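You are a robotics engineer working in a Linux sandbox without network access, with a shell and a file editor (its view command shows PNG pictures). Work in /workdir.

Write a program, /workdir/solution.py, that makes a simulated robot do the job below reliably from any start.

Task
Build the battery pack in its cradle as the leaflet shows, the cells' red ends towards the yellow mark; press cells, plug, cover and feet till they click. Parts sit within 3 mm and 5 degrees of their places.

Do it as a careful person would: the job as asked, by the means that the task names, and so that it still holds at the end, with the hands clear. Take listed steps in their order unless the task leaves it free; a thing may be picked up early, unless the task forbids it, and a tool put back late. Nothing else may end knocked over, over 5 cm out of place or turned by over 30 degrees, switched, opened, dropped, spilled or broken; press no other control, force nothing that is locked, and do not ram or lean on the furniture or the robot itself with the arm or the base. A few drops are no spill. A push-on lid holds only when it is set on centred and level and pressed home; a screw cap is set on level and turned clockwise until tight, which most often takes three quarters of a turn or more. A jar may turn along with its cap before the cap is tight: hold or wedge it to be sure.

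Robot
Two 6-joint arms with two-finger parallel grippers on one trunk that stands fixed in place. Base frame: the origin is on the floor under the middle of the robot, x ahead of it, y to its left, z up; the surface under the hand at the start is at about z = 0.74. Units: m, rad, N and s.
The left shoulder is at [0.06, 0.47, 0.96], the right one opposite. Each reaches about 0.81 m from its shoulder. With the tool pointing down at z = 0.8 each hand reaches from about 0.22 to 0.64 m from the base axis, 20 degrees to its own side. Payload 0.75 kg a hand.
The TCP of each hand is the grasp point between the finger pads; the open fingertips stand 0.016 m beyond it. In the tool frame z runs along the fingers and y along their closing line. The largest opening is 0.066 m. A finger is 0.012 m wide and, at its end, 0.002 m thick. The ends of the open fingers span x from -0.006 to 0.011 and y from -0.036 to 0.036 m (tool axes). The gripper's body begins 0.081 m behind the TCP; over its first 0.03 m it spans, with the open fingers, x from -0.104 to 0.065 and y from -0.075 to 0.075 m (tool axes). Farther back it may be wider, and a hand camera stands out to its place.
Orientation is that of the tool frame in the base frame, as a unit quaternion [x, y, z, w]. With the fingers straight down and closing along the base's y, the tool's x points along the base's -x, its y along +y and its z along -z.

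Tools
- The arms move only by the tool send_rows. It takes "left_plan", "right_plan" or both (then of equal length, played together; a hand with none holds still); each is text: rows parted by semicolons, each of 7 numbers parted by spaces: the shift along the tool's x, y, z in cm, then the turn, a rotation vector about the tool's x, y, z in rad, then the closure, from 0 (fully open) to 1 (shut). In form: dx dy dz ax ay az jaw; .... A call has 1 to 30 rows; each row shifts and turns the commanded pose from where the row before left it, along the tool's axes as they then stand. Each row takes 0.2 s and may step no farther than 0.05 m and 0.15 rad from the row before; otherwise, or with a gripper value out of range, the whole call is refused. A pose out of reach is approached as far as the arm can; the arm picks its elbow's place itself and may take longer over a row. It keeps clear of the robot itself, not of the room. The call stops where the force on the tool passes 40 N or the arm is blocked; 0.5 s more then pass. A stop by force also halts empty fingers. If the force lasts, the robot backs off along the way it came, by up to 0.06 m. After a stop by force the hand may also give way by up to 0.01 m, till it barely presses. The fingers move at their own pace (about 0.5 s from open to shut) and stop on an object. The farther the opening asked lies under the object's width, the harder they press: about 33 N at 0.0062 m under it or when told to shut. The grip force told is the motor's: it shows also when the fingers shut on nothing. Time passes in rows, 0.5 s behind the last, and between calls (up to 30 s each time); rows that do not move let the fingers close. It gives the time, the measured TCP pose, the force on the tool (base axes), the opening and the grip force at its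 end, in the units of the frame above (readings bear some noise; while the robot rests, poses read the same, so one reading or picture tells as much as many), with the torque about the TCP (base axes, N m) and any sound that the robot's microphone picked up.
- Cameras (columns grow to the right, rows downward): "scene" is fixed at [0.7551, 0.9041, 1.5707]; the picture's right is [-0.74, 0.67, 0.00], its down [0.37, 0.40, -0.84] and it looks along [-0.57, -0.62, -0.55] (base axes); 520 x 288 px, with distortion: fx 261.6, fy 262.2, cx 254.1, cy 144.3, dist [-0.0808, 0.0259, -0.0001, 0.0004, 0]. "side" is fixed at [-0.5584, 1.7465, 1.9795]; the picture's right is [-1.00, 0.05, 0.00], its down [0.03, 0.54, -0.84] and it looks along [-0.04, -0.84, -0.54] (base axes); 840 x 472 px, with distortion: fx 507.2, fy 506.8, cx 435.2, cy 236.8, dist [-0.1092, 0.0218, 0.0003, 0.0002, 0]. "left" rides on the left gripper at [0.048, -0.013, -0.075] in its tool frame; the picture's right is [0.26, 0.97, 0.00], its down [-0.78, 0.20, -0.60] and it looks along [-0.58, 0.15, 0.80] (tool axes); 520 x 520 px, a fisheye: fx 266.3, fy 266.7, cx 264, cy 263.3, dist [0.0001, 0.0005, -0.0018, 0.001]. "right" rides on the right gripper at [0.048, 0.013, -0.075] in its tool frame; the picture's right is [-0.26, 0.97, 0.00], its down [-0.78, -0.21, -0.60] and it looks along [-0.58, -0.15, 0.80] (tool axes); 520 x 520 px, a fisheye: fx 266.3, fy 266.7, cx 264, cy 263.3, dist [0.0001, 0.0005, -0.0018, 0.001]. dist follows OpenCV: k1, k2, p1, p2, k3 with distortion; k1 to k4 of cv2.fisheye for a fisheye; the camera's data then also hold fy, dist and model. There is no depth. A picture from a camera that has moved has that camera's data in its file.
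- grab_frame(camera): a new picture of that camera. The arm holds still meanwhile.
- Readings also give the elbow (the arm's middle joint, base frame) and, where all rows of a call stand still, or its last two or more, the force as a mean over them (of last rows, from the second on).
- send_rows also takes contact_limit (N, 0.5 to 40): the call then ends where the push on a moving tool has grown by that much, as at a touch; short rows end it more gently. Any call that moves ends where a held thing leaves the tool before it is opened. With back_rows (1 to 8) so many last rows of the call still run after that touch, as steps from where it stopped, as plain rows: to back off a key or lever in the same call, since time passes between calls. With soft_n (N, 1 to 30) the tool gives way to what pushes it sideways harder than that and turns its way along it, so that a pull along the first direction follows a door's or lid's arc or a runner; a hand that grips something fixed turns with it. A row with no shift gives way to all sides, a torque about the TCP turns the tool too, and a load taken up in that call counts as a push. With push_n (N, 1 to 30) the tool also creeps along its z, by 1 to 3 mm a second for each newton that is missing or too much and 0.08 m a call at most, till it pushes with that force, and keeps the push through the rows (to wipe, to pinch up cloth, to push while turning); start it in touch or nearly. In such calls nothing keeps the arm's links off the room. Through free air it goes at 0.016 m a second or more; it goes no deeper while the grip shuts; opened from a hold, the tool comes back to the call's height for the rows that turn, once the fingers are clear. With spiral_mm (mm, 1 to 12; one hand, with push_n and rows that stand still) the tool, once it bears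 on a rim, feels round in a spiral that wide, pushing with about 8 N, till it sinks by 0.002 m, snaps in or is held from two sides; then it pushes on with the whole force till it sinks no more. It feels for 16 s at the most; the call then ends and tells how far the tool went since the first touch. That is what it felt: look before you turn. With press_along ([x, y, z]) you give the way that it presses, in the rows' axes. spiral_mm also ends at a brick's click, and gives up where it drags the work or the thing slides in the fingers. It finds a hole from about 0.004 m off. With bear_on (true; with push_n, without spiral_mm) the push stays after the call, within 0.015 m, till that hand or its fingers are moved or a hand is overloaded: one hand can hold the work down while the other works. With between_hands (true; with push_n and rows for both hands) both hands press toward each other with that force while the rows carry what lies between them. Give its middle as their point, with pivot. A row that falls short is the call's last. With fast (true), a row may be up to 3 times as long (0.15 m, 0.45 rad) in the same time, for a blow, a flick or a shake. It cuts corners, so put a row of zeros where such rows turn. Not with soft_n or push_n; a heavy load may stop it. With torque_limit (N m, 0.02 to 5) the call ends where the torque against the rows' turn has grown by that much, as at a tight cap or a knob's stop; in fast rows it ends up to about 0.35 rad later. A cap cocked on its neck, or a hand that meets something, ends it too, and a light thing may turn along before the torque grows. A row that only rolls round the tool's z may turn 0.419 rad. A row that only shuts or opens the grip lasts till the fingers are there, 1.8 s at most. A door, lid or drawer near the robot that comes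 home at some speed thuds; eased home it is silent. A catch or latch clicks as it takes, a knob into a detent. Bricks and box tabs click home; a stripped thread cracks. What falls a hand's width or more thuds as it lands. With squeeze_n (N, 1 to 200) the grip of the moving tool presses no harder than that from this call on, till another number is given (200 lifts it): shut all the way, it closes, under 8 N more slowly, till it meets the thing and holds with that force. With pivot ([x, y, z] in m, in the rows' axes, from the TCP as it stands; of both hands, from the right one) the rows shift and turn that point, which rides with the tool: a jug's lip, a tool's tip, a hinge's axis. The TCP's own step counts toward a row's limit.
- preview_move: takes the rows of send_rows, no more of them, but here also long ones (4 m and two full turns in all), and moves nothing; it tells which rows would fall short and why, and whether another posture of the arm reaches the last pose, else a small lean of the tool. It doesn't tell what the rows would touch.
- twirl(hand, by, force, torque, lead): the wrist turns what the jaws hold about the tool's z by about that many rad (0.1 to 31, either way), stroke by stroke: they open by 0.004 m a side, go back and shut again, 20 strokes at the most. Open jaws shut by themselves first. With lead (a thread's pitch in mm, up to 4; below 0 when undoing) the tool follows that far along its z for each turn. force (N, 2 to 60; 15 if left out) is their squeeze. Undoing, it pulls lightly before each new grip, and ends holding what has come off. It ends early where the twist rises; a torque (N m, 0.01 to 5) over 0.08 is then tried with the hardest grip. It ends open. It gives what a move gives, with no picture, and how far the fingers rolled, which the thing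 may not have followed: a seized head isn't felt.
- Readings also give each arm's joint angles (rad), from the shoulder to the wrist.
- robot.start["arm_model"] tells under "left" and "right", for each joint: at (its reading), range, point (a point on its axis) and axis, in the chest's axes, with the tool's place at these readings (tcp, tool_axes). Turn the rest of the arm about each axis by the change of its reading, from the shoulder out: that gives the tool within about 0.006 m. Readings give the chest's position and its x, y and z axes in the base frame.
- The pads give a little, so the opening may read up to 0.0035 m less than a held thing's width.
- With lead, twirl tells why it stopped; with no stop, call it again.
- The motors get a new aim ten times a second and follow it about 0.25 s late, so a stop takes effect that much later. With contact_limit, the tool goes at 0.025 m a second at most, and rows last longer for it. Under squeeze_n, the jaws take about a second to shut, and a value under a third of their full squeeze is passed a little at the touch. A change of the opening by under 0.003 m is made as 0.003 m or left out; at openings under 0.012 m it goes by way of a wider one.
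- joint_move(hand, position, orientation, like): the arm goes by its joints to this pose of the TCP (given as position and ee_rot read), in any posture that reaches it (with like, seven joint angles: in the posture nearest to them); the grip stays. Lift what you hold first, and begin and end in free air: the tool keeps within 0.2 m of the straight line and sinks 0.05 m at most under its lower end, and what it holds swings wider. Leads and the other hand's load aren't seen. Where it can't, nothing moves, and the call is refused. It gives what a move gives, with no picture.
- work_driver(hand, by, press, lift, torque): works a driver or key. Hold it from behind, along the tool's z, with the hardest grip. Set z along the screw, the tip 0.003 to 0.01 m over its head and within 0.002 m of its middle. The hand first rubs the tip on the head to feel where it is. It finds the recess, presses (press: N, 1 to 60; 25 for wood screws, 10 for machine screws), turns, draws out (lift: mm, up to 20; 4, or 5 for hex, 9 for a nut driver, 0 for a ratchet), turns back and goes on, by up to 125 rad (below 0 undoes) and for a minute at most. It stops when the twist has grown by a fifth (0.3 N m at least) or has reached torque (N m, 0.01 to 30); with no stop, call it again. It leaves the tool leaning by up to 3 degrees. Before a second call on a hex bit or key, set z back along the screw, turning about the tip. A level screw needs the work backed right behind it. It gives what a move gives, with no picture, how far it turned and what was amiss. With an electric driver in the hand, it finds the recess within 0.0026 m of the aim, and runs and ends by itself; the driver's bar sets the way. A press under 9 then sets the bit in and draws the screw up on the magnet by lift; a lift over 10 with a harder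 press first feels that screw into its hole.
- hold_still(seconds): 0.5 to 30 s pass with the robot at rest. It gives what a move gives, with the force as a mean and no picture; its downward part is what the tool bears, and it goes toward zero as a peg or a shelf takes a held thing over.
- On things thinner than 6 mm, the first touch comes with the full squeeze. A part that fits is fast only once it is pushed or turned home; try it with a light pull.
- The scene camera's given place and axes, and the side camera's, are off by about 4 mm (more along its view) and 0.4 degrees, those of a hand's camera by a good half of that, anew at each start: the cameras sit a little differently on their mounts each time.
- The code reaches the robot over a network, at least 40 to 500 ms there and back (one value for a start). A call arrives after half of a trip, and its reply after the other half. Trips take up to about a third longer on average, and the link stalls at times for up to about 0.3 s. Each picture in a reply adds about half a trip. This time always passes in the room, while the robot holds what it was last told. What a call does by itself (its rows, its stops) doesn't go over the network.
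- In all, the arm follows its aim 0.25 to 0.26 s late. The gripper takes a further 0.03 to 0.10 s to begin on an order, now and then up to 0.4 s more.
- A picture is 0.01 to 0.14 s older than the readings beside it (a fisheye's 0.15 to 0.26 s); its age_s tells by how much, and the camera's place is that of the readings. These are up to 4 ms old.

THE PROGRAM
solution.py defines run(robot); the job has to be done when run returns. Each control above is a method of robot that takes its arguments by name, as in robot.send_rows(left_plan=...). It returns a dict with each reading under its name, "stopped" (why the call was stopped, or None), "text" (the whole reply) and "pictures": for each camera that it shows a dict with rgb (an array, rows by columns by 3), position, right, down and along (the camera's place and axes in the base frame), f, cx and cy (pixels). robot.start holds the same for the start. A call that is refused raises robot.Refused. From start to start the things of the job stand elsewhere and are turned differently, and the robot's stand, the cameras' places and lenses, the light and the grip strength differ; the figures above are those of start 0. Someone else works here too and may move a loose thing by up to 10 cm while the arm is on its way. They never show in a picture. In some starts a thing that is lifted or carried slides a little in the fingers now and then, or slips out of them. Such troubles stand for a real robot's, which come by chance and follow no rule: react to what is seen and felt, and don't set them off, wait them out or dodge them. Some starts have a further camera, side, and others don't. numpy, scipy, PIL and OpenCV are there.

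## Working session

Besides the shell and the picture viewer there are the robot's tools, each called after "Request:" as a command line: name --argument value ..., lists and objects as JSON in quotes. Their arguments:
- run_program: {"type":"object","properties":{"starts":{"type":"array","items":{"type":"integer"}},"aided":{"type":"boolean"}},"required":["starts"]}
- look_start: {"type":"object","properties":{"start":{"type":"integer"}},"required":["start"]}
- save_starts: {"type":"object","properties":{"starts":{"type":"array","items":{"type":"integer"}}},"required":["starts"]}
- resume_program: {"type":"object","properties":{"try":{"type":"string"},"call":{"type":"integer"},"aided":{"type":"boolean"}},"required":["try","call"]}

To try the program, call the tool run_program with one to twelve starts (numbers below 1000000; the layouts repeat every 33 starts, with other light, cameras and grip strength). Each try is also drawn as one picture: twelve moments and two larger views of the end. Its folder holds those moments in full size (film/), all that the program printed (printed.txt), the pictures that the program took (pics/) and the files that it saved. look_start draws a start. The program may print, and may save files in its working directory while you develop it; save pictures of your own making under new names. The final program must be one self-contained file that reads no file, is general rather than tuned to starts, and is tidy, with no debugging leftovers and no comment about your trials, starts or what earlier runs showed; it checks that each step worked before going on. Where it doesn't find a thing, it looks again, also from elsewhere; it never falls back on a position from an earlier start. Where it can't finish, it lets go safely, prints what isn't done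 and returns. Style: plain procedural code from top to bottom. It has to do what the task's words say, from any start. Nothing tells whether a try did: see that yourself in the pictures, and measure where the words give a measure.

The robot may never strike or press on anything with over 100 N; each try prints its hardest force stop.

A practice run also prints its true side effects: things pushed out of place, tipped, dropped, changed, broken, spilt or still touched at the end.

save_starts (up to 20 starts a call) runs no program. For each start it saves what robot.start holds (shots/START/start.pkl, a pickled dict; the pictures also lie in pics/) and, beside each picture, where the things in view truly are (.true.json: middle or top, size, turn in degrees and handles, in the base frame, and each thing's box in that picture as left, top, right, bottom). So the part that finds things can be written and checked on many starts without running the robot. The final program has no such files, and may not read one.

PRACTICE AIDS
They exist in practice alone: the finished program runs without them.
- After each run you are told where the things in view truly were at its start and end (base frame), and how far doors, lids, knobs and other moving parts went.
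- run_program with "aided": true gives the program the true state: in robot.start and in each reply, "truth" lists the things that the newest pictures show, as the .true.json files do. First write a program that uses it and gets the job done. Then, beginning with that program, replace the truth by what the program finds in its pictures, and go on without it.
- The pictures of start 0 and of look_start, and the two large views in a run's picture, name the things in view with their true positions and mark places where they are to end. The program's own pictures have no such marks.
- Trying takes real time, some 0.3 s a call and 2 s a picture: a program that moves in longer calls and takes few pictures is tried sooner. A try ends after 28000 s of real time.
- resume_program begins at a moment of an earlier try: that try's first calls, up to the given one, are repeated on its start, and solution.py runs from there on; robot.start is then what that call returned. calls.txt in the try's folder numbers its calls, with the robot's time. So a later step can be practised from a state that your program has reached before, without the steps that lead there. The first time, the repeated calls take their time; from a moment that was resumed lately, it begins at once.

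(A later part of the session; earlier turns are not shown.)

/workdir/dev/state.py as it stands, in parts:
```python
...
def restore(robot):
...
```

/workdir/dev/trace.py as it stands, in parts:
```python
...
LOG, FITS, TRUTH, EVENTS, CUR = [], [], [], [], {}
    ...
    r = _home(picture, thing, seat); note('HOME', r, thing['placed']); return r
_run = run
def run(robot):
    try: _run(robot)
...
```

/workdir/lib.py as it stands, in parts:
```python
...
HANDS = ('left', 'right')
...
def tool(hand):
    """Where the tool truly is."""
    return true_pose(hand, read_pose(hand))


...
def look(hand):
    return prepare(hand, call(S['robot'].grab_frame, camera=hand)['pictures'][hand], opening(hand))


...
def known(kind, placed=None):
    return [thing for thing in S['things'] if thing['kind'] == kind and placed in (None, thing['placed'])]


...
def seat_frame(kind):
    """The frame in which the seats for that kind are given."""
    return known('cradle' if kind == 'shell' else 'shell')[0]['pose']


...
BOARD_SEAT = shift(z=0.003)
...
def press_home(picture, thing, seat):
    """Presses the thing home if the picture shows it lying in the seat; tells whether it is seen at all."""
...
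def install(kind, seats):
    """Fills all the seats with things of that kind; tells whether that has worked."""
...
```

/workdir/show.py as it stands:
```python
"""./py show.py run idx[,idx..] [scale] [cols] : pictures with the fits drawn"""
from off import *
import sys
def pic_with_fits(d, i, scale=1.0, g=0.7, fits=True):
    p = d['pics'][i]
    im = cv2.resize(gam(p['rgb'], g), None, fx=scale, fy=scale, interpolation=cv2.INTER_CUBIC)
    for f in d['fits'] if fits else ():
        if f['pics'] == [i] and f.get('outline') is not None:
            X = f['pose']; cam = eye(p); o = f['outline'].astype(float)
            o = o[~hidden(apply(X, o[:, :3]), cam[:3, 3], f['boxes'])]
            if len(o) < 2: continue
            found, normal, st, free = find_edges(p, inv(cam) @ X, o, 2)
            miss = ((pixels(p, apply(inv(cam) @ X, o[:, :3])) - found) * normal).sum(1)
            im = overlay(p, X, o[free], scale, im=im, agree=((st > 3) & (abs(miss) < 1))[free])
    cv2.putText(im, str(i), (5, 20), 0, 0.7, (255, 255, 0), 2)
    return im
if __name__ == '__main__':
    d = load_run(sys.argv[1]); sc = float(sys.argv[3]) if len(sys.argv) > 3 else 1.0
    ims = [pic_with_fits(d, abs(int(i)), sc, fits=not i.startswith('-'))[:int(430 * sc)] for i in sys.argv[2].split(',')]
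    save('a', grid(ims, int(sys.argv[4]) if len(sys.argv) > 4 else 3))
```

Request:
run_program --starts '[251,252,257,262,263,264,265,266,267,268,269,270]'

```text
start 251: the program ran to its end; ended at 858 s after 512 calls; force stops 0; side effects: none; picture: runs/049_start251/film.png
truly, at the start (base frame, m): battery shell middle [0.415, 0.121, 0.747], turned 20.0 degrees; protection board middle [0.404, -0.127, 0.753], turned -89.0 degrees; battery cell middle [0.47, -0.154, 0.755], turned -48.0 degrees; battery cell middle [0.492, -0.027, 0.755], turned -11.0 degrees; battery cell middle [0.528, -0.102, 0.755], turned 93.0 degrees; battery cell middle [0.355, -0.01, 0.753], turned 134.0 degrees; battery cell middle [0.285, -0.328, 0.749], turned -78.0 degrees; battery cell middle [0.572, -0.229, 0.749], turned -163.0 degrees; plug block middle [0.611, -0.353, 0.748], turned -137.0 degrees; battery cover middle [0.437, -0.305, 0.75], turned 2.0 degrees; rubber foot middle [0.543, -0.376, 0.746], turned -101.0 degrees; rubber foot middle [0.296, -0.434, 0.746], turned -101.0 degrees; dusty fan middle [0.447, -0.57, 0.746], turned -78.0 degrees; cell holder middle [0.365, -0.127, 0.745], turned -89.0 degrees; laptop drive middle [0.492, 0.275, 0.795], turned -125.0 degrees; thumb nut middle [0.49, -0.698, 0.781], turned -90.0 degrees
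truly, at the end (base frame, m): battery shell middle [0.492, -0.099, 0.753], turned -90.0 degrees; protection board middle [0.492, -0.09, 0.758], turned 90.0 degrees; battery cell middle [0.507, -0.09, 0.758], turned -90.0 degrees; battery cell middle [0.506, -0.16, 0.758], turned -90.0 degrees; battery cell middle [0.478, -0.02, 0.758], turned -89.0 degrees; battery cell middle [0.507, -0.02, 0.759], turned -90.0 degrees; battery cell middle [0.477, -0.16, 0.759], turned -90.0 degrees; plug block middle [0.492, -0.21, 0.759], turned -90.0 degrees; battery cover middle [0.492, -0.09, 0.763], turned -90.0 degrees; rubber foot middle [0.492, -0.168, 0.777], turned -90.0 degrees; rubber foot middle [0.492, -0.012, 0.777], turned 90.0 degrees; green network lead middle [0.466, 0.415, 0.743]; dusty fan middle [0.447, -0.57, 0.746], turned -78.0 degrees; laptop drive middle [0.492, 0.275, 0.795], turned -125.0 degrees; drive holder middle [0.492, 0.275, 0.753], turned -125.0 degrees; green plug middle [0.542, 0.461, 0.746], turned -90.0 degrees
S1116112 slip S1116112 anchor spiral S1116112 sh+ ce+ stall ce+ ce+ ce+ ce+ anchor spiral ce+ anchor spiral side0.6 bo+ anchor spiral pl+ anchor spiral co+ fo+ fo+ S1116112 clicks 10 cpu 83

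start 252: the program ran to its end; ended at 874 s after 513 calls; force stops 0; side effects: none; picture: runs/049_start252/film.png
truly, at the start (base frame, m): battery shell middle [0.451, 0.163, 0.747], turned 16.0 degrees; protection board middle [0.392, -0.05, 0.753], turned -90.0 degrees; battery cell middle [0.287, 0.058, 0.749], turned -90.0 degrees; battery cell middle [0.555, -0.001, 0.752], turned 34.0 degrees; battery cell middle [0.345, -0.03, 0.753], turned -180.0 degrees; battery cell middle [0.465, -0.07, 0.755], turned -164.0 degrees; battery cell middle [0.566, -0.161, 0.749], turned 6.0 degrees; battery cell middle [0.618, -0.387, 0.749], turned -29.0 degrees; plug block middle [0.557, -0.095, 0.748], turned 25.0 degrees; battery cover middle [0.418, -0.256, 0.75], turned -167.0 degrees; rubber foot middle [0.445, -0.397, 0.746], turned 66.0 degrees; rubber foot middle [0.311, -0.418, 0.746], turned 177.0 degrees; cell holder middle [0.353, -0.05, 0.745], turned -90.0 degrees; laptop drive middle [0.492, 0.325, 0.795], turned -125.0 degrees; drive holder middle [0.492, 0.325, 0.753], turned -125.0 degrees; dusty fan middle [0.447, -0.52, 0.746], turned -78.0 degrees
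truly, at the end (base frame, m): battery shell middle [0.492, -0.05, 0.753], turned -90.0 degrees; battery cell middle [0.506, 0.029, 0.759], turned -91.0 degrees; battery cell middle [0.506, -0.041, 0.758], turned -90.0 degrees; battery cell middle [0.506, -0.111, 0.758], turned -90.0 degrees; battery cell middle [0.477, 0.029, 0.758], turned -90.0 degrees; battery cell middle [0.477, -0.041, 0.758], turned -90.0 degrees; battery cell middle [0.477, -0.111, 0.758], turned -90.0 degrees; plug block middle [0.491, -0.161, 0.759], turned -89.0 degrees; battery cover middle [0.492, -0.041, 0.763], turned 90.0 degrees; rubber foot middle [0.491, -0.119, 0.777], turned -90.0 degrees; rubber foot middle [0.492, 0.037, 0.777], turned 90.0 degrees; dusty fan middle [0.447, -0.52, 0.746], turned -78.0 degrees; green network lead middle [0.466, 0.465, 0.743]; laptop drive middle [0.492, 0.325, 0.795], turned -125.0 degrees; drive holder middle [0.492, 0.325, 0.753], turned -125.0 degrees; green plug middle [0.542, 0.419, 0.746], turned -90.0 degrees
S1116112 S1116112 S1116112 sh+ ce+ ce+ ce+ ce+ ce+ ce+ side-0.2 bo+ pl+ co+ S1116112 fo+ fo+ S1116112 clicks 10 cpu 90

start 257: the program ran to its end; ended at 681 s after 424 calls; force stops 0; side effects: none; picture: runs/049_start257/film.png
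truly, at the start (base frame, m): battery shell middle [0.557, 0.259, 0.747], turned 101.0 degrees; protection board middle [0.392, 0.1, 0.753], turned -90.0 degrees; battery cell middle [0.315, 0.346, 0.749], turned 79.0 degrees; battery cell middle [0.423, 0.342, 0.749], turned -74.0 degrees; battery cell middle [0.341, -0.137, 0.749], turned -65.0 degrees; battery cell middle [0.35, 0.216, 0.753], turned 74.0 degrees; battery cell middle [0.509, -0.247, 0.749], turned 94.0 degrees; battery cell middle [0.279, 0.043, 0.749], turned -89.0 degrees; plug block middle [0.335, -0.228, 0.748], turned 93.0 degrees; battery cover middle [0.503, -0.078, 0.75], turned 180.0 degrees; rubber foot middle [0.393, -0.301, 0.746], turned 73.0 degrees; rubber foot middle [0.438, 0.111, 0.746], turned -33.0 degrees; laptop drive middle [0.492, 0.475, 0.795], turned -125.0 degrees; cell holder middle [0.353, 0.1, 0.745], turned -90.0 degrees; drive holder middle [0.492, 0.475, 0.753], turned -125.0 degrees; leaflet middle [0.746, 0.167, 0.873], turned -96.0 degrees
truly, at the end (base frame, m): battery shell middle [0.492, 0.1, 0.753], turned -90.0 degrees; protection board middle [0.492, 0.109, 0.758], turned 90.0 degrees; battery cell middle [0.507, 0.039, 0.758], turned -89.0 degrees; battery cell middle [0.477, 0.109, 0.758], turned -90.0 degrees; battery cell middle [0.477, 0.179, 0.759], turned -90.0 degrees; battery cell middle [0.506, 0.179, 0.758], turned -90.0 degrees; battery cell middle [0.477, 0.039, 0.758], turned -89.0 degrees; battery cell middle [0.506, 0.109, 0.758], turned -91.0 degrees; plug block middle [0.492, -0.01, 0.759], turned -90.0 degrees; battery cover middle [0.492, 0.109, 0.763], turned -90.0 degrees; rubber foot middle [0.492, 0.031, 0.777], turned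 -90.0 degrees; rubber foot middle [0.492, 0.187, 0.777], turned 90.0 degrees; laptop drive middle [0.492, 0.475, 0.795], turned -125.0 degrees; thumb nut middle [0.49, -0.498, 0.781], turned -90.0 degrees; dusty fan middle [0.447, -0.37, 0.746], turned -78.0 degrees; clamp bar middle [0.49, -0.528, 0.777], turned -90.0 degrees
S1116112 S1116112 sh+ ce+ ce+ ce+ ce+ S1116112 S1116112 ce+ ce+ side0.1 bo+ pl+ anchor anchor spiral tips+ co+ fo+ fo+ S1116112 clicks 10 cpu 71

start 262: the program ran to its end; ended at 783 s after 462 calls; force stops 1, the hardest at 40 N; side effects: none; picture: runs/049_start262/film.png
truly, at the start (base frame, m): battery shell middle [0.423, 0.125, 0.747], turned -8.0 degrees; protection board middle [0.314, -0.125, 0.753], turned -83.0 degrees; battery cell middle [0.531, -0.065, 0.749], turned -77.0 degrees; battery cell middle [0.443, -0.162, 0.755], turned -150.0 degrees; battery cell middle [0.42, -0.046, 0.755], turned 150.0 degrees; battery cell middle [0.397, 0.085, 0.749], turned 2.0 degrees; battery cell middle [0.544, -0.183, 0.749], turned 136.0 degrees; battery cell middle [0.35, -0.46, 0.749], turned 134.0 degrees; plug block middle [0.279, -0.305, 0.748], turned 17.0 degrees; battery cover middle [0.425, -0.331, 0.75], turned 5.0 degrees; rubber foot middle [0.373, -0.232, 0.746], turned -59.0 degrees; rubber foot middle [0.54, -0.397, 0.746], turned -30.0 degrees; cell holder middle [0.275, -0.13, 0.745], turned -83.0 degrees; laptop drive middle [0.442, 0.275, 0.795], turned -125.0 degrees; drive holder middle [0.442, 0.275, 0.753], turned -125.0 degrees; dusty fan middle [0.397, -0.57, 0.746], turned -78.0 degrees
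truly, at the end (base frame, m): battery shell middle [0.441, -0.101, 0.753], turned -90.0 degrees; battery cell middle [0.427, -0.092, 0.758], turned -90.0 degrees; battery cell middle [0.456, -0.022, 0.758], turned -90.0 degrees; battery cell middle [0.427, -0.022, 0.758], turned -90.0 degrees; battery cell middle [0.456, -0.092, 0.759], turned -90.0 degrees; plug block middle [0.441, -0.211, 0.759], turned -90.0 degrees; battery cover middle [0.441, -0.092, 0.763], turned -90.0 degrees; rubber foot middle [0.441, -0.17, 0.777], turned 88.0 degrees; rubber foot middle [0.442, -0.014, 0.777], turned -90.0 degrees; green network lead middle [0.416, 0.415, 0.743]; dusty fan middle [0.397, -0.57, 0.746], turned -78.0 degrees; laptop drive middle [0.442, 0.275, 0.795], turned -125.0 degrees; green plug middle [0.492, 0.461, 0.746], turned -90.0 degrees; green plug middle [0.492, 0.369, 0.746], turned -90.0 degrees; drive holder middle [0.442, 0.275, 0.753], turned -125.0 degrees; thumb nut middle [0.44, -0.698, 0.781], turned -90.0 degrees
S1116112 anchor spiral S1116112 sh+ anchor spiral stall ce+ ce+ ce+ ce+ ce+ ce+ side0.2 bo+ anchor spiral pl+ co+ anchor spiral S1116112 fo+ fo+ S1116112 clicks 10 cpu 71

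start 263: the program ran to its end; ended at 1063 s after 649 calls; force stops 0; side effects: none; picture: runs/049_start263/film.png
truly, at the start (base frame, m): battery shell middle [0.448, 0.13, 0.747], turned -179.0 degrees; protection board middle [0.369, -0.06, 0.753], turned -83.0 degrees; battery cell middle [0.31, -0.017, 0.753], turned 118.0 degrees; battery cell middle [0.473, -0.184, 0.755], turned -16.0 degrees; battery cell middle [0.524, 0.034, 0.755], turned 26.0 degrees; battery cell middle [0.581, -0.056, 0.749], turned 67.0 degrees; battery cell middle [0.398, -0.014, 0.749], turned 118.0 degrees; battery cell middle [0.551, -0.274, 0.749], turned -169.0 degrees; plug block middle [0.308, -0.459, 0.748], turned -155.0 degrees; battery cover middle [0.407, -0.347, 0.75], turned 71.0 degrees; rubber foot middle [0.42, -0.117, 0.746], turned -79.0 degrees; rubber foot middle [0.558, -0.386, 0.746], turned -109.0 degrees; cell holder middle [0.33, -0.064, 0.745], turned -83.0 degrees; dusty fan middle [0.447, -0.52, 0.746], turned -78.0 degrees; laptop drive middle [0.492, 0.325, 0.795], turned -125.0 degrees; leaflet middle [0.714, -0.123, 0.873], turned -89.0 degrees
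truly, at the end (base frame, m): battery shell middle [0.492, -0.05, 0.753], turned -90.0 degrees; protection board middle [0.493, -0.041, 0.758], turned -90.0 degrees; battery cell middle [0.507, -0.111, 0.758], turned -90.0 degrees; battery cell middle [0.507, -0.041, 0.758], turned -90.0 degrees; battery cell middle [0.478, -0.111, 0.758], turned -89.0 degrees; battery cell middle [0.478, 0.029, 0.759], turned -90.0 degrees; battery cell middle [0.478, -0.041, 0.758], turned -89.0 degrees; battery cell middle [0.507, 0.029, 0.758], turned -90.0 degrees; plug block middle [0.493, -0.16, 0.759], turned -90.0 degrees; battery cover middle [0.492, -0.041, 0.763], turned -90.0 degrees; rubber foot middle [0.492, -0.119, 0.777], turned 89.0 degrees; rubber foot middle [0.493, 0.037, 0.777], turned -89.0 degrees; dusty fan middle [0.447, -0.52, 0.746], turned -78.0 degrees; green network lead middle [0.466, 0.465, 0.743]; laptop drive middle [0.492, 0.325, 0.795], turned -125.0 degrees; drive holder middle [0.492, 0.325, 0.753], turned -125.0 degrees
S1116112 slip S1116112 S1116112 sh+ ce+ ce+ ce+ ce+ slip S1116112 ce- ce+ slip S1116112 S1116112 ce+ side0.8 bo+ anchor spiral pl+ anchor spiral co+ S1116112 fo+ anchor spiral tips+ fo+ S1116112 clicks 10 cpu 116

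start 264: the program ran to its end; ended at 782 s after 493 calls; force stops 0; side effects: none; picture: runs/049_start264/film.png
truly, at the start (base frame, m): battery shell middle [0.398, 0.11, 0.747], turned 3.0 degrees; protection board middle [0.388, -0.068, 0.753], turned -88.0 degrees; battery cell middle [0.566, -0.193, 0.749], turned 171.0 degrees; battery cell middle [0.542, -0.063, 0.754], turned -2.0 degrees; battery cell middle [0.565, -0.127, 0.749], turned -102.0 degrees; battery cell middle [0.43, -0.151, 0.752], turned -153.0 degrees; battery cell middle [0.303, -0.258, 0.749], turned -77.0 degrees; battery cell middle [0.411, -0.024, 0.749], turned -66.0 degrees; plug block middle [0.549, -0.521, 0.748], turned -95.0 degrees; battery cover middle [0.41, -0.347, 0.75], turned -86.0 degrees; rubber foot middle [0.436, -0.083, 0.746], turned -33.0 degrees; rubber foot middle [0.541, -0.271, 0.746], turned -122.0 degrees; cell holder middle [0.349, -0.07, 0.745], turned -88.0 degrees; laptop drive middle [0.492, 0.275, 0.795], turned -125.0 degrees; drive holder middle [0.492, 0.275, 0.753], turned -125.0 degrees; dusty fan middle [0.447, -0.57, 0.746], turned -78.0 degrees
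truly, at the end (base frame, m): battery shell middle [0.491, -0.1, 0.753], turned -90.0 degrees; protection board middle [0.491, -0.091, 0.758], turned 90.0 degrees; battery cell middle [0.477, -0.091, 0.758], turned -90.0 degrees; battery cell middle [0.506, -0.021, 0.759], turned -90.0 degrees; battery cell middle [0.477, -0.161, 0.759], turned -90.0 degrees; battery cell middle [0.506, -0.161, 0.759], turned -89.0 degrees; battery cell middle [0.506, -0.091, 0.759], turned -90.0 degrees; battery cell middle [0.477, -0.021, 0.758], turned -90.0 degrees; plug block middle [0.491, -0.21, 0.759], turned -90.0 degrees; battery cover middle [0.491, -0.091, 0.763], turned 90.0 degrees; rubber foot middle [0.491, -0.169, 0.777], turned 90.0 degrees; rubber foot middle [0.491, -0.013, 0.777], turned -90.0 degrees; green network lead middle [0.466, 0.415, 0.743]; dusty fan middle [0.447, -0.57, 0.746], turned -78.0 degrees; laptop drive middle [0.492, 0.275, 0.795], turned -125.0 degrees; drive holder middle [0.492, 0.275, 0.753], turned -125.0 degrees
S1116112 anchor spiral S1116112 sh+ ce+ ce+ ce+ ce+ ce+ ce+ side0.2 bo+ pl+ co+ fo+ fo+ S1116112 clicks 10 cpu 77

start 265: the program ran to its end; ended at 839 s after 492 calls; force stops 0; side effects: none; picture: runs/049_start265/film.png
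truly, at the start (base frame, m): battery shell middle [0.51, 0.307, 0.747], turned 8.0 degrees; protection board middle [0.389, 0.042, 0.753], turned -89.0 degrees; battery cell middle [0.474, 0.083, 0.755], turned 110.0 degrees; battery cell middle [0.34, 0.169, 0.752], turned -127.0 degrees; battery cell middle [0.48, -0.012, 0.755], turned -127.0 degrees; battery cell middle [0.546, 0.081, 0.753], turned 151.0 degrees; battery cell middle [0.345, -0.312, 0.749], turned -49.0 degrees; battery cell middle [0.344, -0.059, 0.753], turned -179.0 degrees; plug block middle [0.665, -0.259, 0.748], turned -136.0 degrees; battery cover middle [0.441, -0.163, 0.75], turned -3.0 degrees; rubber foot middle [0.429, -0.07, 0.746], turned 1.0 degrees; rubber foot middle [0.584, -0.056, 0.746], turned -75.0 degrees; cell holder middle [0.35, 0.041, 0.745], turned -89.0 degrees; laptop drive middle [0.492, 0.425, 0.795], turned -125.0 degrees; dusty fan middle [0.447, -0.42, 0.746], turned -78.0 degrees; drive holder middle [0.492, 0.425, 0.753], turned -125.0 degrees
truly, at the end (base frame, m): battery shell middle [0.492, 0.049, 0.753], turned -90.0 degrees; battery cell middle [0.506, 0.058, 0.758], turned -91.0 degrees; battery cell middle [0.507, 0.128, 0.758], turned -90.0 degrees; battery cell middle [0.506, -0.012, 0.759], turned -90.0 degrees; battery cell middle [0.478, 0.129, 0.759], turned -91.0 degrees; battery cell middle [0.477, -0.011, 0.758], turned -90.0 degrees; battery cell middle [0.478, 0.059, 0.759], turned -91.0 degrees; plug block middle [0.492, -0.061, 0.759], turned -90.0 degrees; battery cover middle [0.492, 0.058, 0.763], turned 90.0 degrees; rubber foot middle [0.492, -0.02, 0.777], turned -90.0 degrees; rubber foot middle [0.492, 0.136, 0.777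], turned -89.0 degrees; laptop drive middle [0.492, 0.425, 0.795], turned -125.0 degrees; dusty fan middle [0.447, -0.42, 0.746], turned -78.0 degrees; thumb nut middle [0.49, -0.548, 0.781], turned -90.0 degrees; drive holder middle [0.492, 0.425, 0.753], turned -125.0 degrees; green network lead middle [0.466, 0.565, 0.743]
S1116112 S1116112 S1116112 sh+ ce+ ce+ ce+ ce+ ce+ ce+ side1.1 bo+ pl+ co+ fo+ fo+ S1116112 clicks 10 cpu 89

start 266: the program ran to its end; ended at 881 s after 490 calls; force stops 0; side effects: none; picture: runs/049_start266/film.png
truly, at the start (base frame, m): battery shell middle [0.458, 0.277, 0.747], turned -162.0 degrees; protection board middle [0.363, 0.043, 0.753], turned -88.0 degrees; battery cell middle [0.3, 0.252, 0.749], turned -107.0 degrees; battery cell middle [0.305, 0.046, 0.753], turned -161.0 degrees; battery cell middle [0.28, -0.267, 0.749], turned -81.0 degrees; battery cell middle [0.432, 0.08, 0.753], turned -168.0 degrees; battery cell middle [0.486, -0.013, 0.755], turned 106.0 degrees; battery cell middle [0.548, 0.069, 0.753], turned 138.0 degrees; plug block middle [0.48, -0.327, 0.748], turned 129.0 degrees; battery cover middle [0.43, -0.2, 0.75], turned 10.0 degrees; rubber foot middle [0.362, -0.282, 0.746], turned -141.0 degrees; rubber foot middle [0.577, -0.238, 0.746], turned 159.0 degrees; cell holder middle [0.324, 0.041, 0.745], turned -88.0 degrees; laptop drive middle [0.492, 0.425, 0.795], turned -125.0 degrees; drive holder middle [0.492, 0.425, 0.753], turned -125.0 degrees; green plug middle [0.542, 0.519, 0.746], turned -90.0 degrees
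truly, at the end (base frame, m): battery shell middle [0.492, 0.05, 0.753], turned -90.0 degrees; battery cell middle [0.477, 0.059, 0.758], turned -91.0 degrees; battery cell middle [0.506, 0.059, 0.758], turned -90.0 degrees; battery cell middle [0.477, -0.011, 0.758], turned -90.0 degrees; battery cell middle [0.477, 0.129, 0.758], turned -91.0 degrees; battery cell middle [0.506, -0.011, 0.758], turned -90.0 degrees; battery cell middle [0.506, 0.129, 0.758], turned -90.0 degrees; plug block middle [0.492, -0.06, 0.759], turned -89.0 degrees; battery cover middle [0.492, 0.059, 0.763], turned -90.0 degrees; rubber foot middle [0.492, -0.019, 0.777], turned -91.0 degrees; rubber foot middle [0.492, 0.137, 0.777], turned -90.0 degrees; laptop drive middle [0.492, 0.425, 0.795], turned -125.0 degrees; dusty fan middle [0.447, -0.42, 0.746], turned -78.0 degrees; thumb nut middle [0.49, -0.548, 0.781], turned -90.0 degrees; drive holder middle [0.492, 0.425, 0.753], turned -125.0 degrees; clamp bar middle [0.49, -0.578, 0.777], turned -90.0 degrees
S1116112 S1116112 S1116112 sh+ ce+ ce+ ce+ ce+ ce+ ce+ side-0.3 bo+ pl+ co+ fo+ fo+ S1116112 clicks 10 cpu 87

start 267: the program ran to its end; ended at 1177 s after 688 calls; force stops 0; side effects: none; picture: runs/049_start267/film.png
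truly, at the start (base frame, m): battery shell middle [0.492, 0.145, 0.747], turned 15.0 degrees; protection board middle [0.409, -0.113, 0.753], turned -93.0 degrees; battery cell middle [0.435, -0.135, 0.749], turned -116.0 degrees; battery cell middle [0.552, 0.064, 0.749], turned -180.0 degrees; battery cell middle [0.614, -0.102, 0.749], turned -101.0 degrees; battery cell middle [0.376, 0.048, 0.749], turned 0.0 degrees; battery cell middle [0.494, -0.071, 0.754], turned 21.0 degrees; battery cell middle [0.35, -0.013, 0.753], turned -22.0 degrees; plug block middle [0.541, -0.405, 0.748], turned 50.0 degrees; battery cover middle [0.455, -0.297, 0.75], turned 0.0 degrees; rubber foot middle [0.674, -0.38, 0.746], turned -89.0 degrees; rubber foot middle [0.363, -0.434, 0.746], turned -162.0 degrees; cell holder middle [0.37, -0.111, 0.745], turned -93.0 degrees; dusty fan middle [0.497, -0.57, 0.746], turned -78.0 degrees; leaflet middle [0.793, -0.127, 0.873], turned -96.0 degrees; laptop drive middle [0.542, 0.275, 0.795], turned -125.0 degrees
truly, at the end (base frame, m): battery shell middle [0.542, -0.1, 0.753], turned -90.0 degrees; protection board middle [0.543, -0.091, 0.758], turned 90.0 degrees; battery cell middle [0.528, -0.091, 0.758], turned -90.0 degrees; battery cell middle [0.528, -0.021, 0.758], turned -90.0 degrees; battery cell middle [0.528, -0.161, 0.758], turned -89.0 degrees; battery cell middle [0.557, -0.161, 0.758], turned -90.0 degrees; battery cell middle [0.557, -0.091, 0.758], turned -90.0 degrees; battery cell middle [0.557, -0.021, 0.759], turned -90.0 degrees; plug block middle [0.542, -0.21, 0.759], turned -90.0 degrees; battery cover middle [0.542, -0.091, 0.763], turned -90.0 degrees; rubber foot middle [0.543, -0.013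, 0.777], turned -90.0 degrees; rubber foot middle [0.542, -0.169, 0.777], turned 90.0 degrees; green network lead middle [0.516, 0.415, 0.743]; dusty fan middle [0.497, -0.57, 0.746], turned -78.0 degrees; laptop drive middle [0.542, 0.275, 0.795], turned -125.0 degrees; drive holder middle [0.542, 0.275, 0.753], turned -125.0 degrees
S1116112 anchor spiral anchor spiral S1116112 sh+ ce+ ce+ anchor spiral S1116112out ce+ slip S1116112 sh+ ce+ tips- ce- S1116112 ce+ slip S1116112 ce+ side0.7 bo+ anchor spiral pl+ anchor spiral co+ fo+ fo+ S1116112 clicks 10 cpu 105

start 268: the program ran to its end; ended at 977 s after 526 calls; force stops 0; side effects: none; picture: runs/049_start268/film.png
truly, at the start (base frame, m): battery shell middle [0.443, 0.293, 0.747], turned -8.0 degrees; protection board middle [0.367, 0.046, 0.753], turned -91.0 degrees; battery cell middle [0.484, 0.117, 0.755], turned 53.0 degrees; battery cell middle [0.415, 0.176, 0.749], turned 114.0 degrees; battery cell middle [0.459, 0.009, 0.755], turned 61.0 degrees; battery cell middle [0.298, 0.049, 0.753], turned -151.0 degrees; battery cell middle [0.382, -0.304, 0.749], turned -86.0 degrees; battery cell middle [0.588, -0.002, 0.749], turned 81.0 degrees; plug block middle [0.469, -0.253, 0.748], turned 61.0 degrees; battery cover middle [0.398, -0.158, 0.75], turned -2.0 degrees; rubber foot middle [0.578, -0.147, 0.746], turned -71.0 degrees; rubber foot middle [0.598, -0.106, 0.746], turned 21.0 degrees; laptop drive middle [0.492, 0.425, 0.795], turned -125.0 degrees; cell holder middle [0.328, 0.047, 0.745], turned -91.0 degrees; drive holder middle [0.492, 0.425, 0.753], turned -125.0 degrees; dusty fan middle [0.447, -0.42, 0.746], turned -78.0 degrees
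truly, at the end (base frame, m): battery shell middle [0.492, 0.05, 0.753], turned -90.0 degrees; battery cell middle [0.477, 0.129, 0.758], turned -91.0 degrees; battery cell middle [0.477, 0.059, 0.758], turned -90.0 degrees; battery cell middle [0.506, 0.059, 0.759], turned -90.0 degrees; battery cell middle [0.507, -0.011, 0.758], turned -90.0 degrees; battery cell middle [0.478, -0.011, 0.758], turned -90.0 degrees; plug block middle [0.492, -0.061, 0.759], turned -90.0 degrees; battery cover middle [0.492, 0.059, 0.763], turned -90.0 degrees; rubber foot middle [0.492, -0.019, 0.777], turned -88.0 degrees; rubber foot middle [0.492, 0.137, 0.777], turned -90.0 degrees; laptop drive middle [0.492, 0.425, 0.795], turned -125.0 degrees; dusty fan middle [0.447, -0.42, 0.746], turned -78.0 degrees; thumb nut middle [0.49, -0.548, 0.781], turned -90.0 degrees; drive holder middle [0.492, 0.425, 0.753], turned -125.0 degrees; green network lead middle [0.465, 0.565, 0.743]; clamp bar middle [0.49, -0.578, 0.777], turned -90.0 degrees
S1116112 S1116112 sh+ ce+ ce+ slip S1116112 ce+ slip S1116112 ce- ce+ ce+ ce+ side1.2 bo+ pl+ co+ fo+ fo+ S1116112 clicks 10 cpu 86

start 269: the program ran to its end; ended at 1918 s after 825 calls; force stops 1, the hardest at 40 N; side effects: pack cell on the floor; picture: runs/049_start269/film.png
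truly, at the start (base frame, m): battery shell middle [0.392, 0.139, 0.747], turned -11.0 degrees; protection board middle [0.381, -0.068, 0.753], turned -86.0 degrees; battery cell middle [0.504, -0.154, 0.755], turned -64.0 degrees; battery cell middle [0.304, 0.027, 0.755], turned 43.0 degrees; battery cell middle [0.43, -0.182, 0.749], turned 98.0 degrees; battery cell middle [0.327, -0.171, 0.753], turned 98.0 degrees; battery cell middle [0.551, -0.034, 0.753], turned 148.0 degrees; battery cell middle [0.579, -0.115, 0.749], turned 133.0 degrees; plug block middle [0.457, -0.487, 0.748], turned -62.0 degrees; battery cover middle [0.434, -0.329, 0.75], turned 7.0 degrees; rubber foot middle [0.577, -0.184, 0.746], turned 1.0 degrees; rubber foot middle [0.376, -0.251, 0.746], turned 17.0 degrees; cell holder middle [0.342, -0.071, 0.745], turned -86.0 degrees; laptop drive middle [0.492, 0.275, 0.795], turned -125.0 degrees; drive holder middle [0.492, 0.275, 0.753], turned -125.0 degrees
truly, at the end (base frame, m): battery shell middle [0.492, -0.1, 0.753], turned -90.0 degrees; protection board middle [0.381, -0.068, 0.753], turned -86.0 degrees; battery cell middle [0.507, -0.161, 0.758], turned -90.0 degrees; battery cell middle [0.211, 0.169, 0.009], turned -141.0 degrees; battery cell middle [0.507, -0.021, 0.758], turned -90.0 degrees; battery cell middle [0.507, -0.091, 0.759], turned -90.0 degrees; battery cell middle [0.478, -0.091, 0.759], turned -89.0 degrees; battery cell middle [0.478, -0.161, 0.758], turned -90.0 degrees; plug block middle [0.457, -0.487, 0.748], turned -62.0 degrees; battery cover middle [0.434, -0.329, 0.75], turned 7.0 degrees; rubber foot middle [0.577, -0.184, 0.746], turned 1.0 degrees; rubber foot middle [0.376, -0.251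, 0.746], turned 17.0 degrees; laptop drive middle [0.492, 0.275, 0.795], turned -125.0 degrees; drive holder middle [0.492, 0.275, 0.753], turned -125.0 degrees; green plug middle [0.542, 0.369, 0.746], turned -90.0 degrees; leaflet middle [0.763, -0.139, 0.873], turned -102.0 degrees
Traceback (most recent call last):
  File "solution.py", line 2321, in run
    try: _run(robot)
         ~~~~^^^^^^^
  File "solution.py", line 2172, in run
    undone = build_pack()
  File "solution.py", line 2161, in build_pack
    if not install(kind, seats):
           ~~~~~~~^^^^^^^^^^^^^
  File "solution.py", line 2144, in install
    look_around()
    ~~~~~~~~~~~^^
  File "solution.py", line 1646, in look_around
    survey(overview())
    ~~~~~~^^^^^^^^^^^^
  File "solution.py", line 2308, in survey
    if CUR['surveys'] > LIMIT[1]: raise Exception('too many surveys')
                                  ^^^^^^^^^^^^^^^^^^^^^^^^^^^^^^^^^^^
Exception: too many surveys
S1116112 anchor spiral S1116112 sh+ ce+ ce+ ce+ ce+ slip top- S1115112 top- top- top- close- ce+ top- top- top- top- close- top- S1115112 top- top- top- top- close- top- S1115112 top- top- top- top- close- top- S1115112 top- top- top- top- close- top- S1115112 top- top- top- top- close- top- S1115112 top- top- top- top- close- top- S1115112 top- top- top- top- close- top- S1115112 top- top- top- top- close- top- S1115112 top- top- top- top- close- top- S1115112 top- top- top- top- close- top- S1115112 top- top- top- top- close- top- S1115112 top- top- top- top- close- top- S1115112 top- top- top- top- close- top- S1115112 top- top- top- top- close- top- S1115112 clicks 5 cpu 310

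start 270: the program ran to its end; ended at 999 s after 504 calls; force stops 0; side effects: none; picture: runs/049_start270/film.png
truly, at the start (base frame, m): battery shell middle [0.48, 0.218, 0.747], turned 2.0 degrees; protection board middle [0.367, -0.029, 0.753], turned -96.0 degrees; battery cell middle [0.404, 0.288, 0.749], turned -21.0 degrees; battery cell middle [0.423, 0.116, 0.749], turned 130.0 degrees; battery cell middle [0.505, 0.035, 0.755], turned 54.0 degrees; battery cell middle [0.585, -0.039, 0.749], turned -14.0 degrees; battery cell middle [0.304, -0.028, 0.754], turned 136.0 degrees; battery cell middle [0.359, 0.138, 0.749], turned -52.0 degrees; plug block middle [0.365, -0.282, 0.748], turned 87.0 degrees; battery cover middle [0.555, -0.2, 0.75], turned -2.0 degrees; rubber foot middle [0.465, -0.395, 0.746], turned 139.0 degrees; rubber foot middle [0.343, -0.209, 0.746], turned -51.0 degrees; cell holder middle [0.329, -0.025, 0.745], turned -96.0 degrees; laptop drive middle [0.492, 0.375, 0.795], turned -125.0 degrees; drive holder middle [0.492, 0.375, 0.753], turned -125.0 degrees
truly, at the end (base frame, m): battery shell middle [0.493, 0.0, 0.753], turned -90.0 degrees; protection board middle [0.492, 0.009, 0.758], turned -90.0 degrees; battery cell middle [0.478, 0.009, 0.758], turned -91.0 degrees; battery cell middle [0.507, 0.009, 0.758], turned -90.0 degrees; battery cell middle [0.478, -0.061, 0.758], turned -90.0 degrees; battery cell middle [0.478, 0.079, 0.759], turned -91.0 degrees; battery cell middle [0.507, 0.079, 0.759], turned -91.0 degrees; plug block middle [0.493, -0.111, 0.759], turned -90.0 degrees; battery cover middle [0.493, 0.009, 0.763], turned 90.0 degrees; rubber foot middle [0.492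, 0.087, 0.777], turned -90.0 degrees; rubber foot middle [0.493, -0.069, 0.777], turned 89.0 degrees; dusty fan middle [0.447, -0.47, 0.746], turned -78.0 degrees; laptop drive middle [0.492, 0.375, 0.795], turned -125.0 degrees; green network lead middle [0.465, 0.515, 0.743]; thumb nut middle [0.49, -0.598, 0.781], turned -90.0 degrees; drive holder middle [0.492, 0.375, 0.753], turned -125.0 degrees
S1116112 S1116112 sh+ ce+ ce+ ce+ ce+ ce+ ce+ side1.0 bo+ anchor spiral pl+ anchor spiral co+ anchor spiral anchor spiral S1116112 fo+ fo+ S1116112 clicks 10 cpu 77
```

```bash
cd /workdir; grep -n "left the" -B22 -A8 runs/049_start269/notes.txt | cut -c1-220 | head -60; grep -h " side " runs/049_*/notes.txt
```

```text
139-[404|61]  settle [0.4 0.2 0.5] [-0.  -0.4 -0. ]
140-[407|62]  grip True [-0.9 -0.3  0.2 -0.   0.6 -0.4] [(50, 0.93), (48, 0.89)] w 17.0
141-[407|62] TAKE True [-3.2  0.2 -3.4  5.4  0.3 -1.9]
142-[413|63]  grip True [-0.3  0.1  0.5  0.   0.3 -0.1] [(48, 0.89), (47, 0.87)] w 17.0
143-[413|63]  station [ 0.1 -0.3  0.5 -0.  -0.1  0. ] play [-0.1 -0.   0. ] [(93, 1.0), (90, 0.99)]
144-[415|63]  settle [-0.4  1.8 -0. ] [ 0.3 -0.1  0.1]
145-[415|64]  grip True [-0.3  0.1  0.4  0.   0.2 -0.1] [(48, 0.89), (48, 0.89)] w 17.0
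146-[415|64]  station [-0.1  0.   0.6 -0.  -0.  -0. ] play [-0.1  0.   0. ] [(86, 1.0), (87, 0.98)]
147-[418|64]  settle [0.2 0.6 0.4] [0.2 0.1 0.1]
148-[422|64]   push 3 [ 0.6 -0.1  5.7] 8.7
149-[423|64]   SAID heard: snap
150-[423|64]   push 8 [ 0.7 -0.9  1. ] 10.1
151-[423|64] LOWER True clicks 1
152-[425|64]  jaw 26.0 26.0
153-[428|65]  station [-0.4  0.3  0.5  0.  -0.1 -0.1] play [-0.6  0.7 -0.1] [(155, 1.0), (202, 0.97)]
154-[428|65] PUT cell True
155-[428|65] PLAN cell right seat1 cost 0.6 lean 3 0 from [306.8  29.8 755.3] to [ 480.2 -158.5  757.9]
156-[433|66]  track True [-0.5 -0.2  0.3  0.   0.7 -0.3] 76 0.89
157-[435|66]  settle [-1.6  0.5 -2.7] [-0.3 -0.1  0.1]
158-[435|67]  track True [ 0.1  0.4  0.4  0.   0.4 -0.2] 74 0.87
159-[437|67]  settle [0.8 0.3 0.4] [-0.1  0.1  0.1]
160-[439|67]  settle [-0.1  0.6  0.9] [ 0.3 -0.2 -0. ]
161:[442|67]   STOP stopped in row 5 (right hand): the held thing left the tool; the commanded pose is now the measured one
162-[443|67]   SAID heard: thud
163-[445|67]  jaw 40.0 40.0
164-[466|75] ONTOP cell 1 1 [ 581.3 -112.8  749.8]
165-[466|75] SURVEY 1115112
166-[480|75] TAKE False 
167-[491|77] ONTOP cell 1 1 [ 579.4 -181.6  738.6]
168-[509|79] ONTOP cell 1 1 [ 579.4 -181.6  738.6]
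169-[526|81] ONTOP cell 1 1 [ 579.4 -181.6  738.6]
[615|93]  side [0.6 0.6] [(123, 0.98), (125, 0.99), (124, 0.98)]
[576|90]  side [-0.2 -0.2] [(124, 0.98), (124, 0.98), (124, 0.98)]
[437|85]  side [-0.9  0.1] [(117, 0.93), (117, 0.93), (118, 0.94)]
[527|77]  side [0.  0.2] [(124, 0.98), (123, 0.98), (124, 0.98)]
[716|126]  side [0.8 0.8] [(126, 1.0), (126, 1.0), (126, 1.0)]
[570|87]  side [ 0.2 -0. ] [(123, 0.98), (123, 0.98), (123, 0.98)]
[557|91]  side [0.5 1.1] [(125, 0.99), (126, 1.0), (125, 0.99)]
[586|92]  side [-0.8 -0.3] [(124, 0.98), (44, 0.35), (44, 0.35)]
[883|130]  side [-0.3  0.7] [(122, 0.97), (121, 0.96), (121, 0.96)]
[682|103]  side [0.9 1.2] [(124, 0.98), (124, 0.98), (124, 0.98)]
[620|82]  side [0.8 1. ] [(126, 1.0), (126, 1.0), (126, 1.0)]
```

```bash
cd /workdir; ./py show.py runs/049_start269 66,67,68,69 1 4; sed -n 436,470p runs/049_start269/calls.txt | cut -c1-10 | head -0; awk -F'[ ]' '{print}' runs/049_start269/calls.txt | grep -n " 43[5-9]\.\| 44[0-6]\." | cut -c1-260 | head -14
```

```text
252:252 435.0 s grab_frame
253:253 436.2 s send_rows
254:254 437.2 s send_rows
255:255 438.8 s send_rows
256:256 440.1 s send_rows
257:257 442.5 s send_rows
258:258 443.3 s send_rows
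259:259 444.6 s send_rows
260:260 446.0 s send_rows
```

View /workdir/v/a.png

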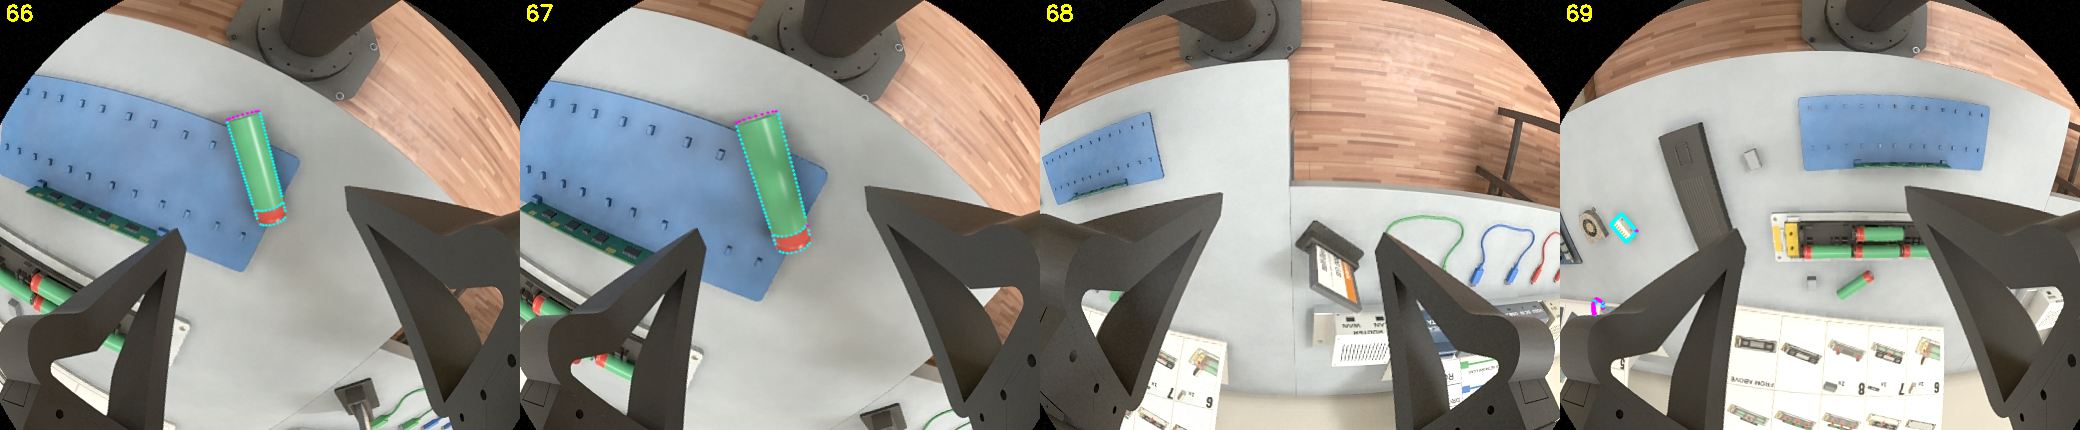

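```bash
cd /workdir; grep -n "PUT board" -B8 runs/048_start252/notes.txt | cut -c1-160; cat > dev/side_test.py <<'E'
def run(robot):
    restore(robot)
    board = known('board')[0]
    hand = min(HANDS, key=lambda hand: np.linalg.norm((tool(hand) - board['pose'])[:3, 3]))
    CUR['station'] = seat_frame('board')
    print('seen', press_home(look(hand), board, BOARD_SEAT), board['placed'])
    print('installed', install('board', [BOARD_SEAT]))
E
cat build.sh; T=$(grep "PUT board" runs/048_start252/notes.txt | head -1 | sed 's/\[\([0-9]*\)|.*/\1/'); awk -v t=$T '$2>t-6 && $2<t+3' runs/048_start252/calls.txt
```

```text
444-[592|83] HOME True True
445-[597|83]   SAID head pan, tilt: [0.054, 1.075]
446-[600|83]   SAID head pan, tilt: [0.054, 1.075]
447-[603|85]   SAID head pan, tilt: [0.054, 1.075]
448-[606|87]   SAID head pan, tilt: [0.054, 1.075]
449-[609|89]   SAID head pan, tilt: [0.054, 1.075]
450-[609|91] SURVEY 1116112
451-[618|91]   SAID head pan, tilt: [0.054, 1.075]
452:[618|91] PUT board True
#!/bin/bash
# usage: build.sh [dev-file ...]  -> solution.py
cd /workdir
cat src/[a-z]_*.py "$@" > solution.py
cat src/[a-z]_*.py > lib.py
python3 -m py_compile solution.py
332 617.6 s send_rows
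```

```bash
cd /workdir; sed -n 432,444p runs/048_start252/notes.txt | cut -c1-160; awk '$2>584 && $2<595' runs/048_start252/calls.txt; ./py mkstate.py runs/048_start252 83; ./build.sh dev/trace.py dev/state.py; python3 - <<'E'
s = open('/workdir/solution.py').read()
t = open('/workdir/dev/side_test.py').read()
# put the test's run in front of the trace's wrapper
i = s.index('_run = run\n')
open('/workdir/solution.py', 'w').write(s[:i] + t + s[i:])
E
python3 -m py_compile solution.py
```

```text
[586|82]   SAID head pan, tilt: [0.054, 1.075]
[586|82]   push 8 [-1.6  1.6  2.6] 12.8
[586|82]   SAID head pan, tilt: [0.054, 1.075]
[588|82]   SAID head pan, tilt: [0.054, 1.075]
[588|82]  settle [1.  0.6 0.2] [ 0.2 -0.2 -0. ]
[588|82] LOWER True clicks 0
[589|82]   SAID head pan, tilt: [0.054, 1.075]
[589|82]  jaw 24.0 24.3
[590|82]   SAID head pan, tilt: [0.054, 1.075]
[592|82]   SAID head pan, tilt: [0.054, 1.075]
[592|83]  station [-0.3 -0.6  0.3  0.   0.1  0. ] play [-0.  -0.1 -0. ] [(116, 0.97), (131, 0.96)]
[592|83]  offset [ 1.2  1.8 -0.   1.9  0.2  0.2] 110 0.87
[592|83] HOME True True
311 584.1 s send_rows
312 585.5 s send_rows
313 586.4 s send_rows
314 587.6 s send_rows
315 588.9 s send_rows
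316 590.2 s send_rows
317 591.7 s send_rows
318 591.9 s grab_frame
```

Request:
resume_program --try "048_start252" --call 317

```text
start 252: the program ran to its end; ended at 638 s after 35 calls; force stops 1, the hardest at 40 N; side effects: none; picture: runs/050_start252/film.png
truly, at the start (base frame, m): battery shell middle [0.451, 0.163, 0.747], turned 16.0 degrees; protection board middle [0.392, -0.05, 0.753], turned -90.0 degrees; battery cell middle [0.287, 0.058, 0.749], turned -90.0 degrees; battery cell middle [0.555, -0.001, 0.752], turned 34.0 degrees; battery cell middle [0.345, -0.03, 0.753], turned -180.0 degrees; battery cell middle [0.465, -0.07, 0.755], turned -164.0 degrees; battery cell middle [0.566, -0.161, 0.749], turned 6.0 degrees; battery cell middle [0.618, -0.387, 0.749], turned -29.0 degrees; plug block middle [0.557, -0.095, 0.748], turned 25.0 degrees; battery cover middle [0.418, -0.256, 0.75], turned -167.0 degrees; rubber foot middle [0.445, -0.397, 0.746], turned 66.0 degrees; rubber foot middle [0.311, -0.418, 0.746], turned 177.0 degrees; cell holder middle [0.353, -0.05, 0.745], turned -90.0 degrees; laptop drive middle [0.492, 0.325, 0.795], turned -125.0 degrees; drive holder middle [0.492, 0.325, 0.753], turned -125.0 degrees; dusty fan middle [0.447, -0.52, 0.746], turned -78.0 degrees
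truly, at the end (base frame, m): battery shell middle [0.492, -0.05, 0.753], turned -90.0 degrees; protection board middle [0.492, -0.041, 0.758], turned -90.0 degrees; battery cell middle [0.507, 0.029, 0.759], turned -89.0 degrees; battery cell middle [0.477, -0.041, 0.758], turned -90.0 degrees; battery cell middle [0.506, -0.111, 0.758], turned -89.0 degrees; battery cell middle [0.506, -0.041, 0.759], turned -90.0 degrees; battery cell middle [0.477, 0.029, 0.758], turned -90.0 degrees; battery cell middle [0.477, -0.111, 0.759], turned -89.0 degrees; plug block middle [0.557, -0.095, 0.748], turned 25.0 degrees; battery cover middle [0.418, -0.256, 0.75], turned -167.0 degrees; rubber foot middle [0.445, -0.397, 0.746], turned 66.0 degrees; rubber foot middle [0.311, -0.418, 0.746], turned 177.0 degrees; cell holder middle [0.352, -0.05, 0.745], turned -90.0 degrees; leaflet middle [0.754, -0.073, 0.873], turned -81.0 degrees; green network lead middle [0.466, 0.465, 0.743]; laptop drive middle [0.492, 0.325, 0.795], turned -125.0 degrees
seen True False
installed True
side7.4 side-0.3 bo+ clicks 0 cpu 3
```

```bash
cd /workdir; grep -v SAID runs/050_start252/notes.txt | cut -c1-170
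```

```text
[594|0]  station [ 0.1 -0.9  2.6  0.  -0.1  0.1] play [ 0.  -0.1 -0.1] [(118, 0.94), (132, 0.96)]
[594|0]  offset [1.9 1.1 0.1 0.  0.1 0.4] 112 0.89
[598|1]  station [-0.1 -0.1  0.2 -0.1  0.1  0.1] play [-0.   0.2 -0. ] [(179, 0.98), (114, 0.95)]
[598|1]  side [7.4 2.9] [(117, 0.93), (116, 0.92), (116, 0.92)]
[598|1] HOME True False
[598|1] PLAN board right seat0 cost 1.2 lean 14 11 from [495.1 -46.  753.8] to [495.  -46.  748.6]
[603|2]  track True [ 0.4 -0.1 -0.1  0.4  0.   0.7] 84 0.59
[605|2]  settle [-0.3 -0.5  0.6] [ 0.1 -0.   0. ]
[605|3]  track True [ 0.2 -0.3 -0.   0.1  0.  -0. ] 76 0.54
[606|3]  settle [ 0.2  0.1 -2. ] [-0.1  0.2  0.1]
[608|3]  settle [0.5 1.  1.2] [0.1 0.1 0.1]
[611|4]  grip True [-0.7  0.1 -0.   0.1  0.3 -0.4] [(33, 0.49), (47, 0.7), (33, 0.49)] w 0.3
[611|4] TAKE True [ 4.1 -0.  11.7 -4.1 -0.1 14.9]
[613|5]  grip True [ 0.1 -0.2 -0.1  1.   0.1  0.1] [(34, 0.5), (46, 0.68), (34, 0.5)] w 0.3
[613|5]  station [ 0.  -1.1 -0.  -0.  -0.   0.2] play [ 0.  -0.6  0.1] [(62, 1.0), (73, 1.0)]
[616|5]  settle [-0.3 -0.4 -1.8] [-0.2  0.3 -0. ]
[616|6]  grip True [ 0.   0.2  0.2 -1.1 -0.3 -0.2] [(52, 0.76), (56, 0.84), (51, 0.77)] w 0.3
[616|6]  station [-0.  -0.5  0.4 -0.  -0.   0.1] play [ 0.  -0.1  0.1] [(54, 1.0), (65, 1.0)]
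[623|6]  settle [ 0.1 -0.5 -2.3] [ 0.  -0.2  0.1]
[626|6]   push 3 [-0.6  1.9  0.8] 12.0
[627|6]   push 8 [-0.9  2.2  0.6] 15.9
[630|6]  settle [ 1.  -0.2  1.4] [ 0.3  0.1 -0.3]
[630|6] LOWER True clicks 0
[631|6]  jaw 12.0 12.5
[634|7]  station [-0.2 -0.7  0.3  0.   0.  -0. ] play [-0.1 -0.3 -0. ] [(116, 0.98), (130, 0.96)]
[634|7]  offset [ 1.4  0.9 -0.   2.6  0.3  0. ] 137 0.96
[638|8]  station [ 0.4 -0.3  0.5 -0.1  0.2  0. ] play [ 0.4  0.3 -0.1] [(181, 0.97), (110, 0.92)]
[638|8]  side [-0.4 -0.3] [(123, 0.98), (43, 0.34), (122, 0.97)]
[638|8] HOME True True
[638|8] PUT board True
```

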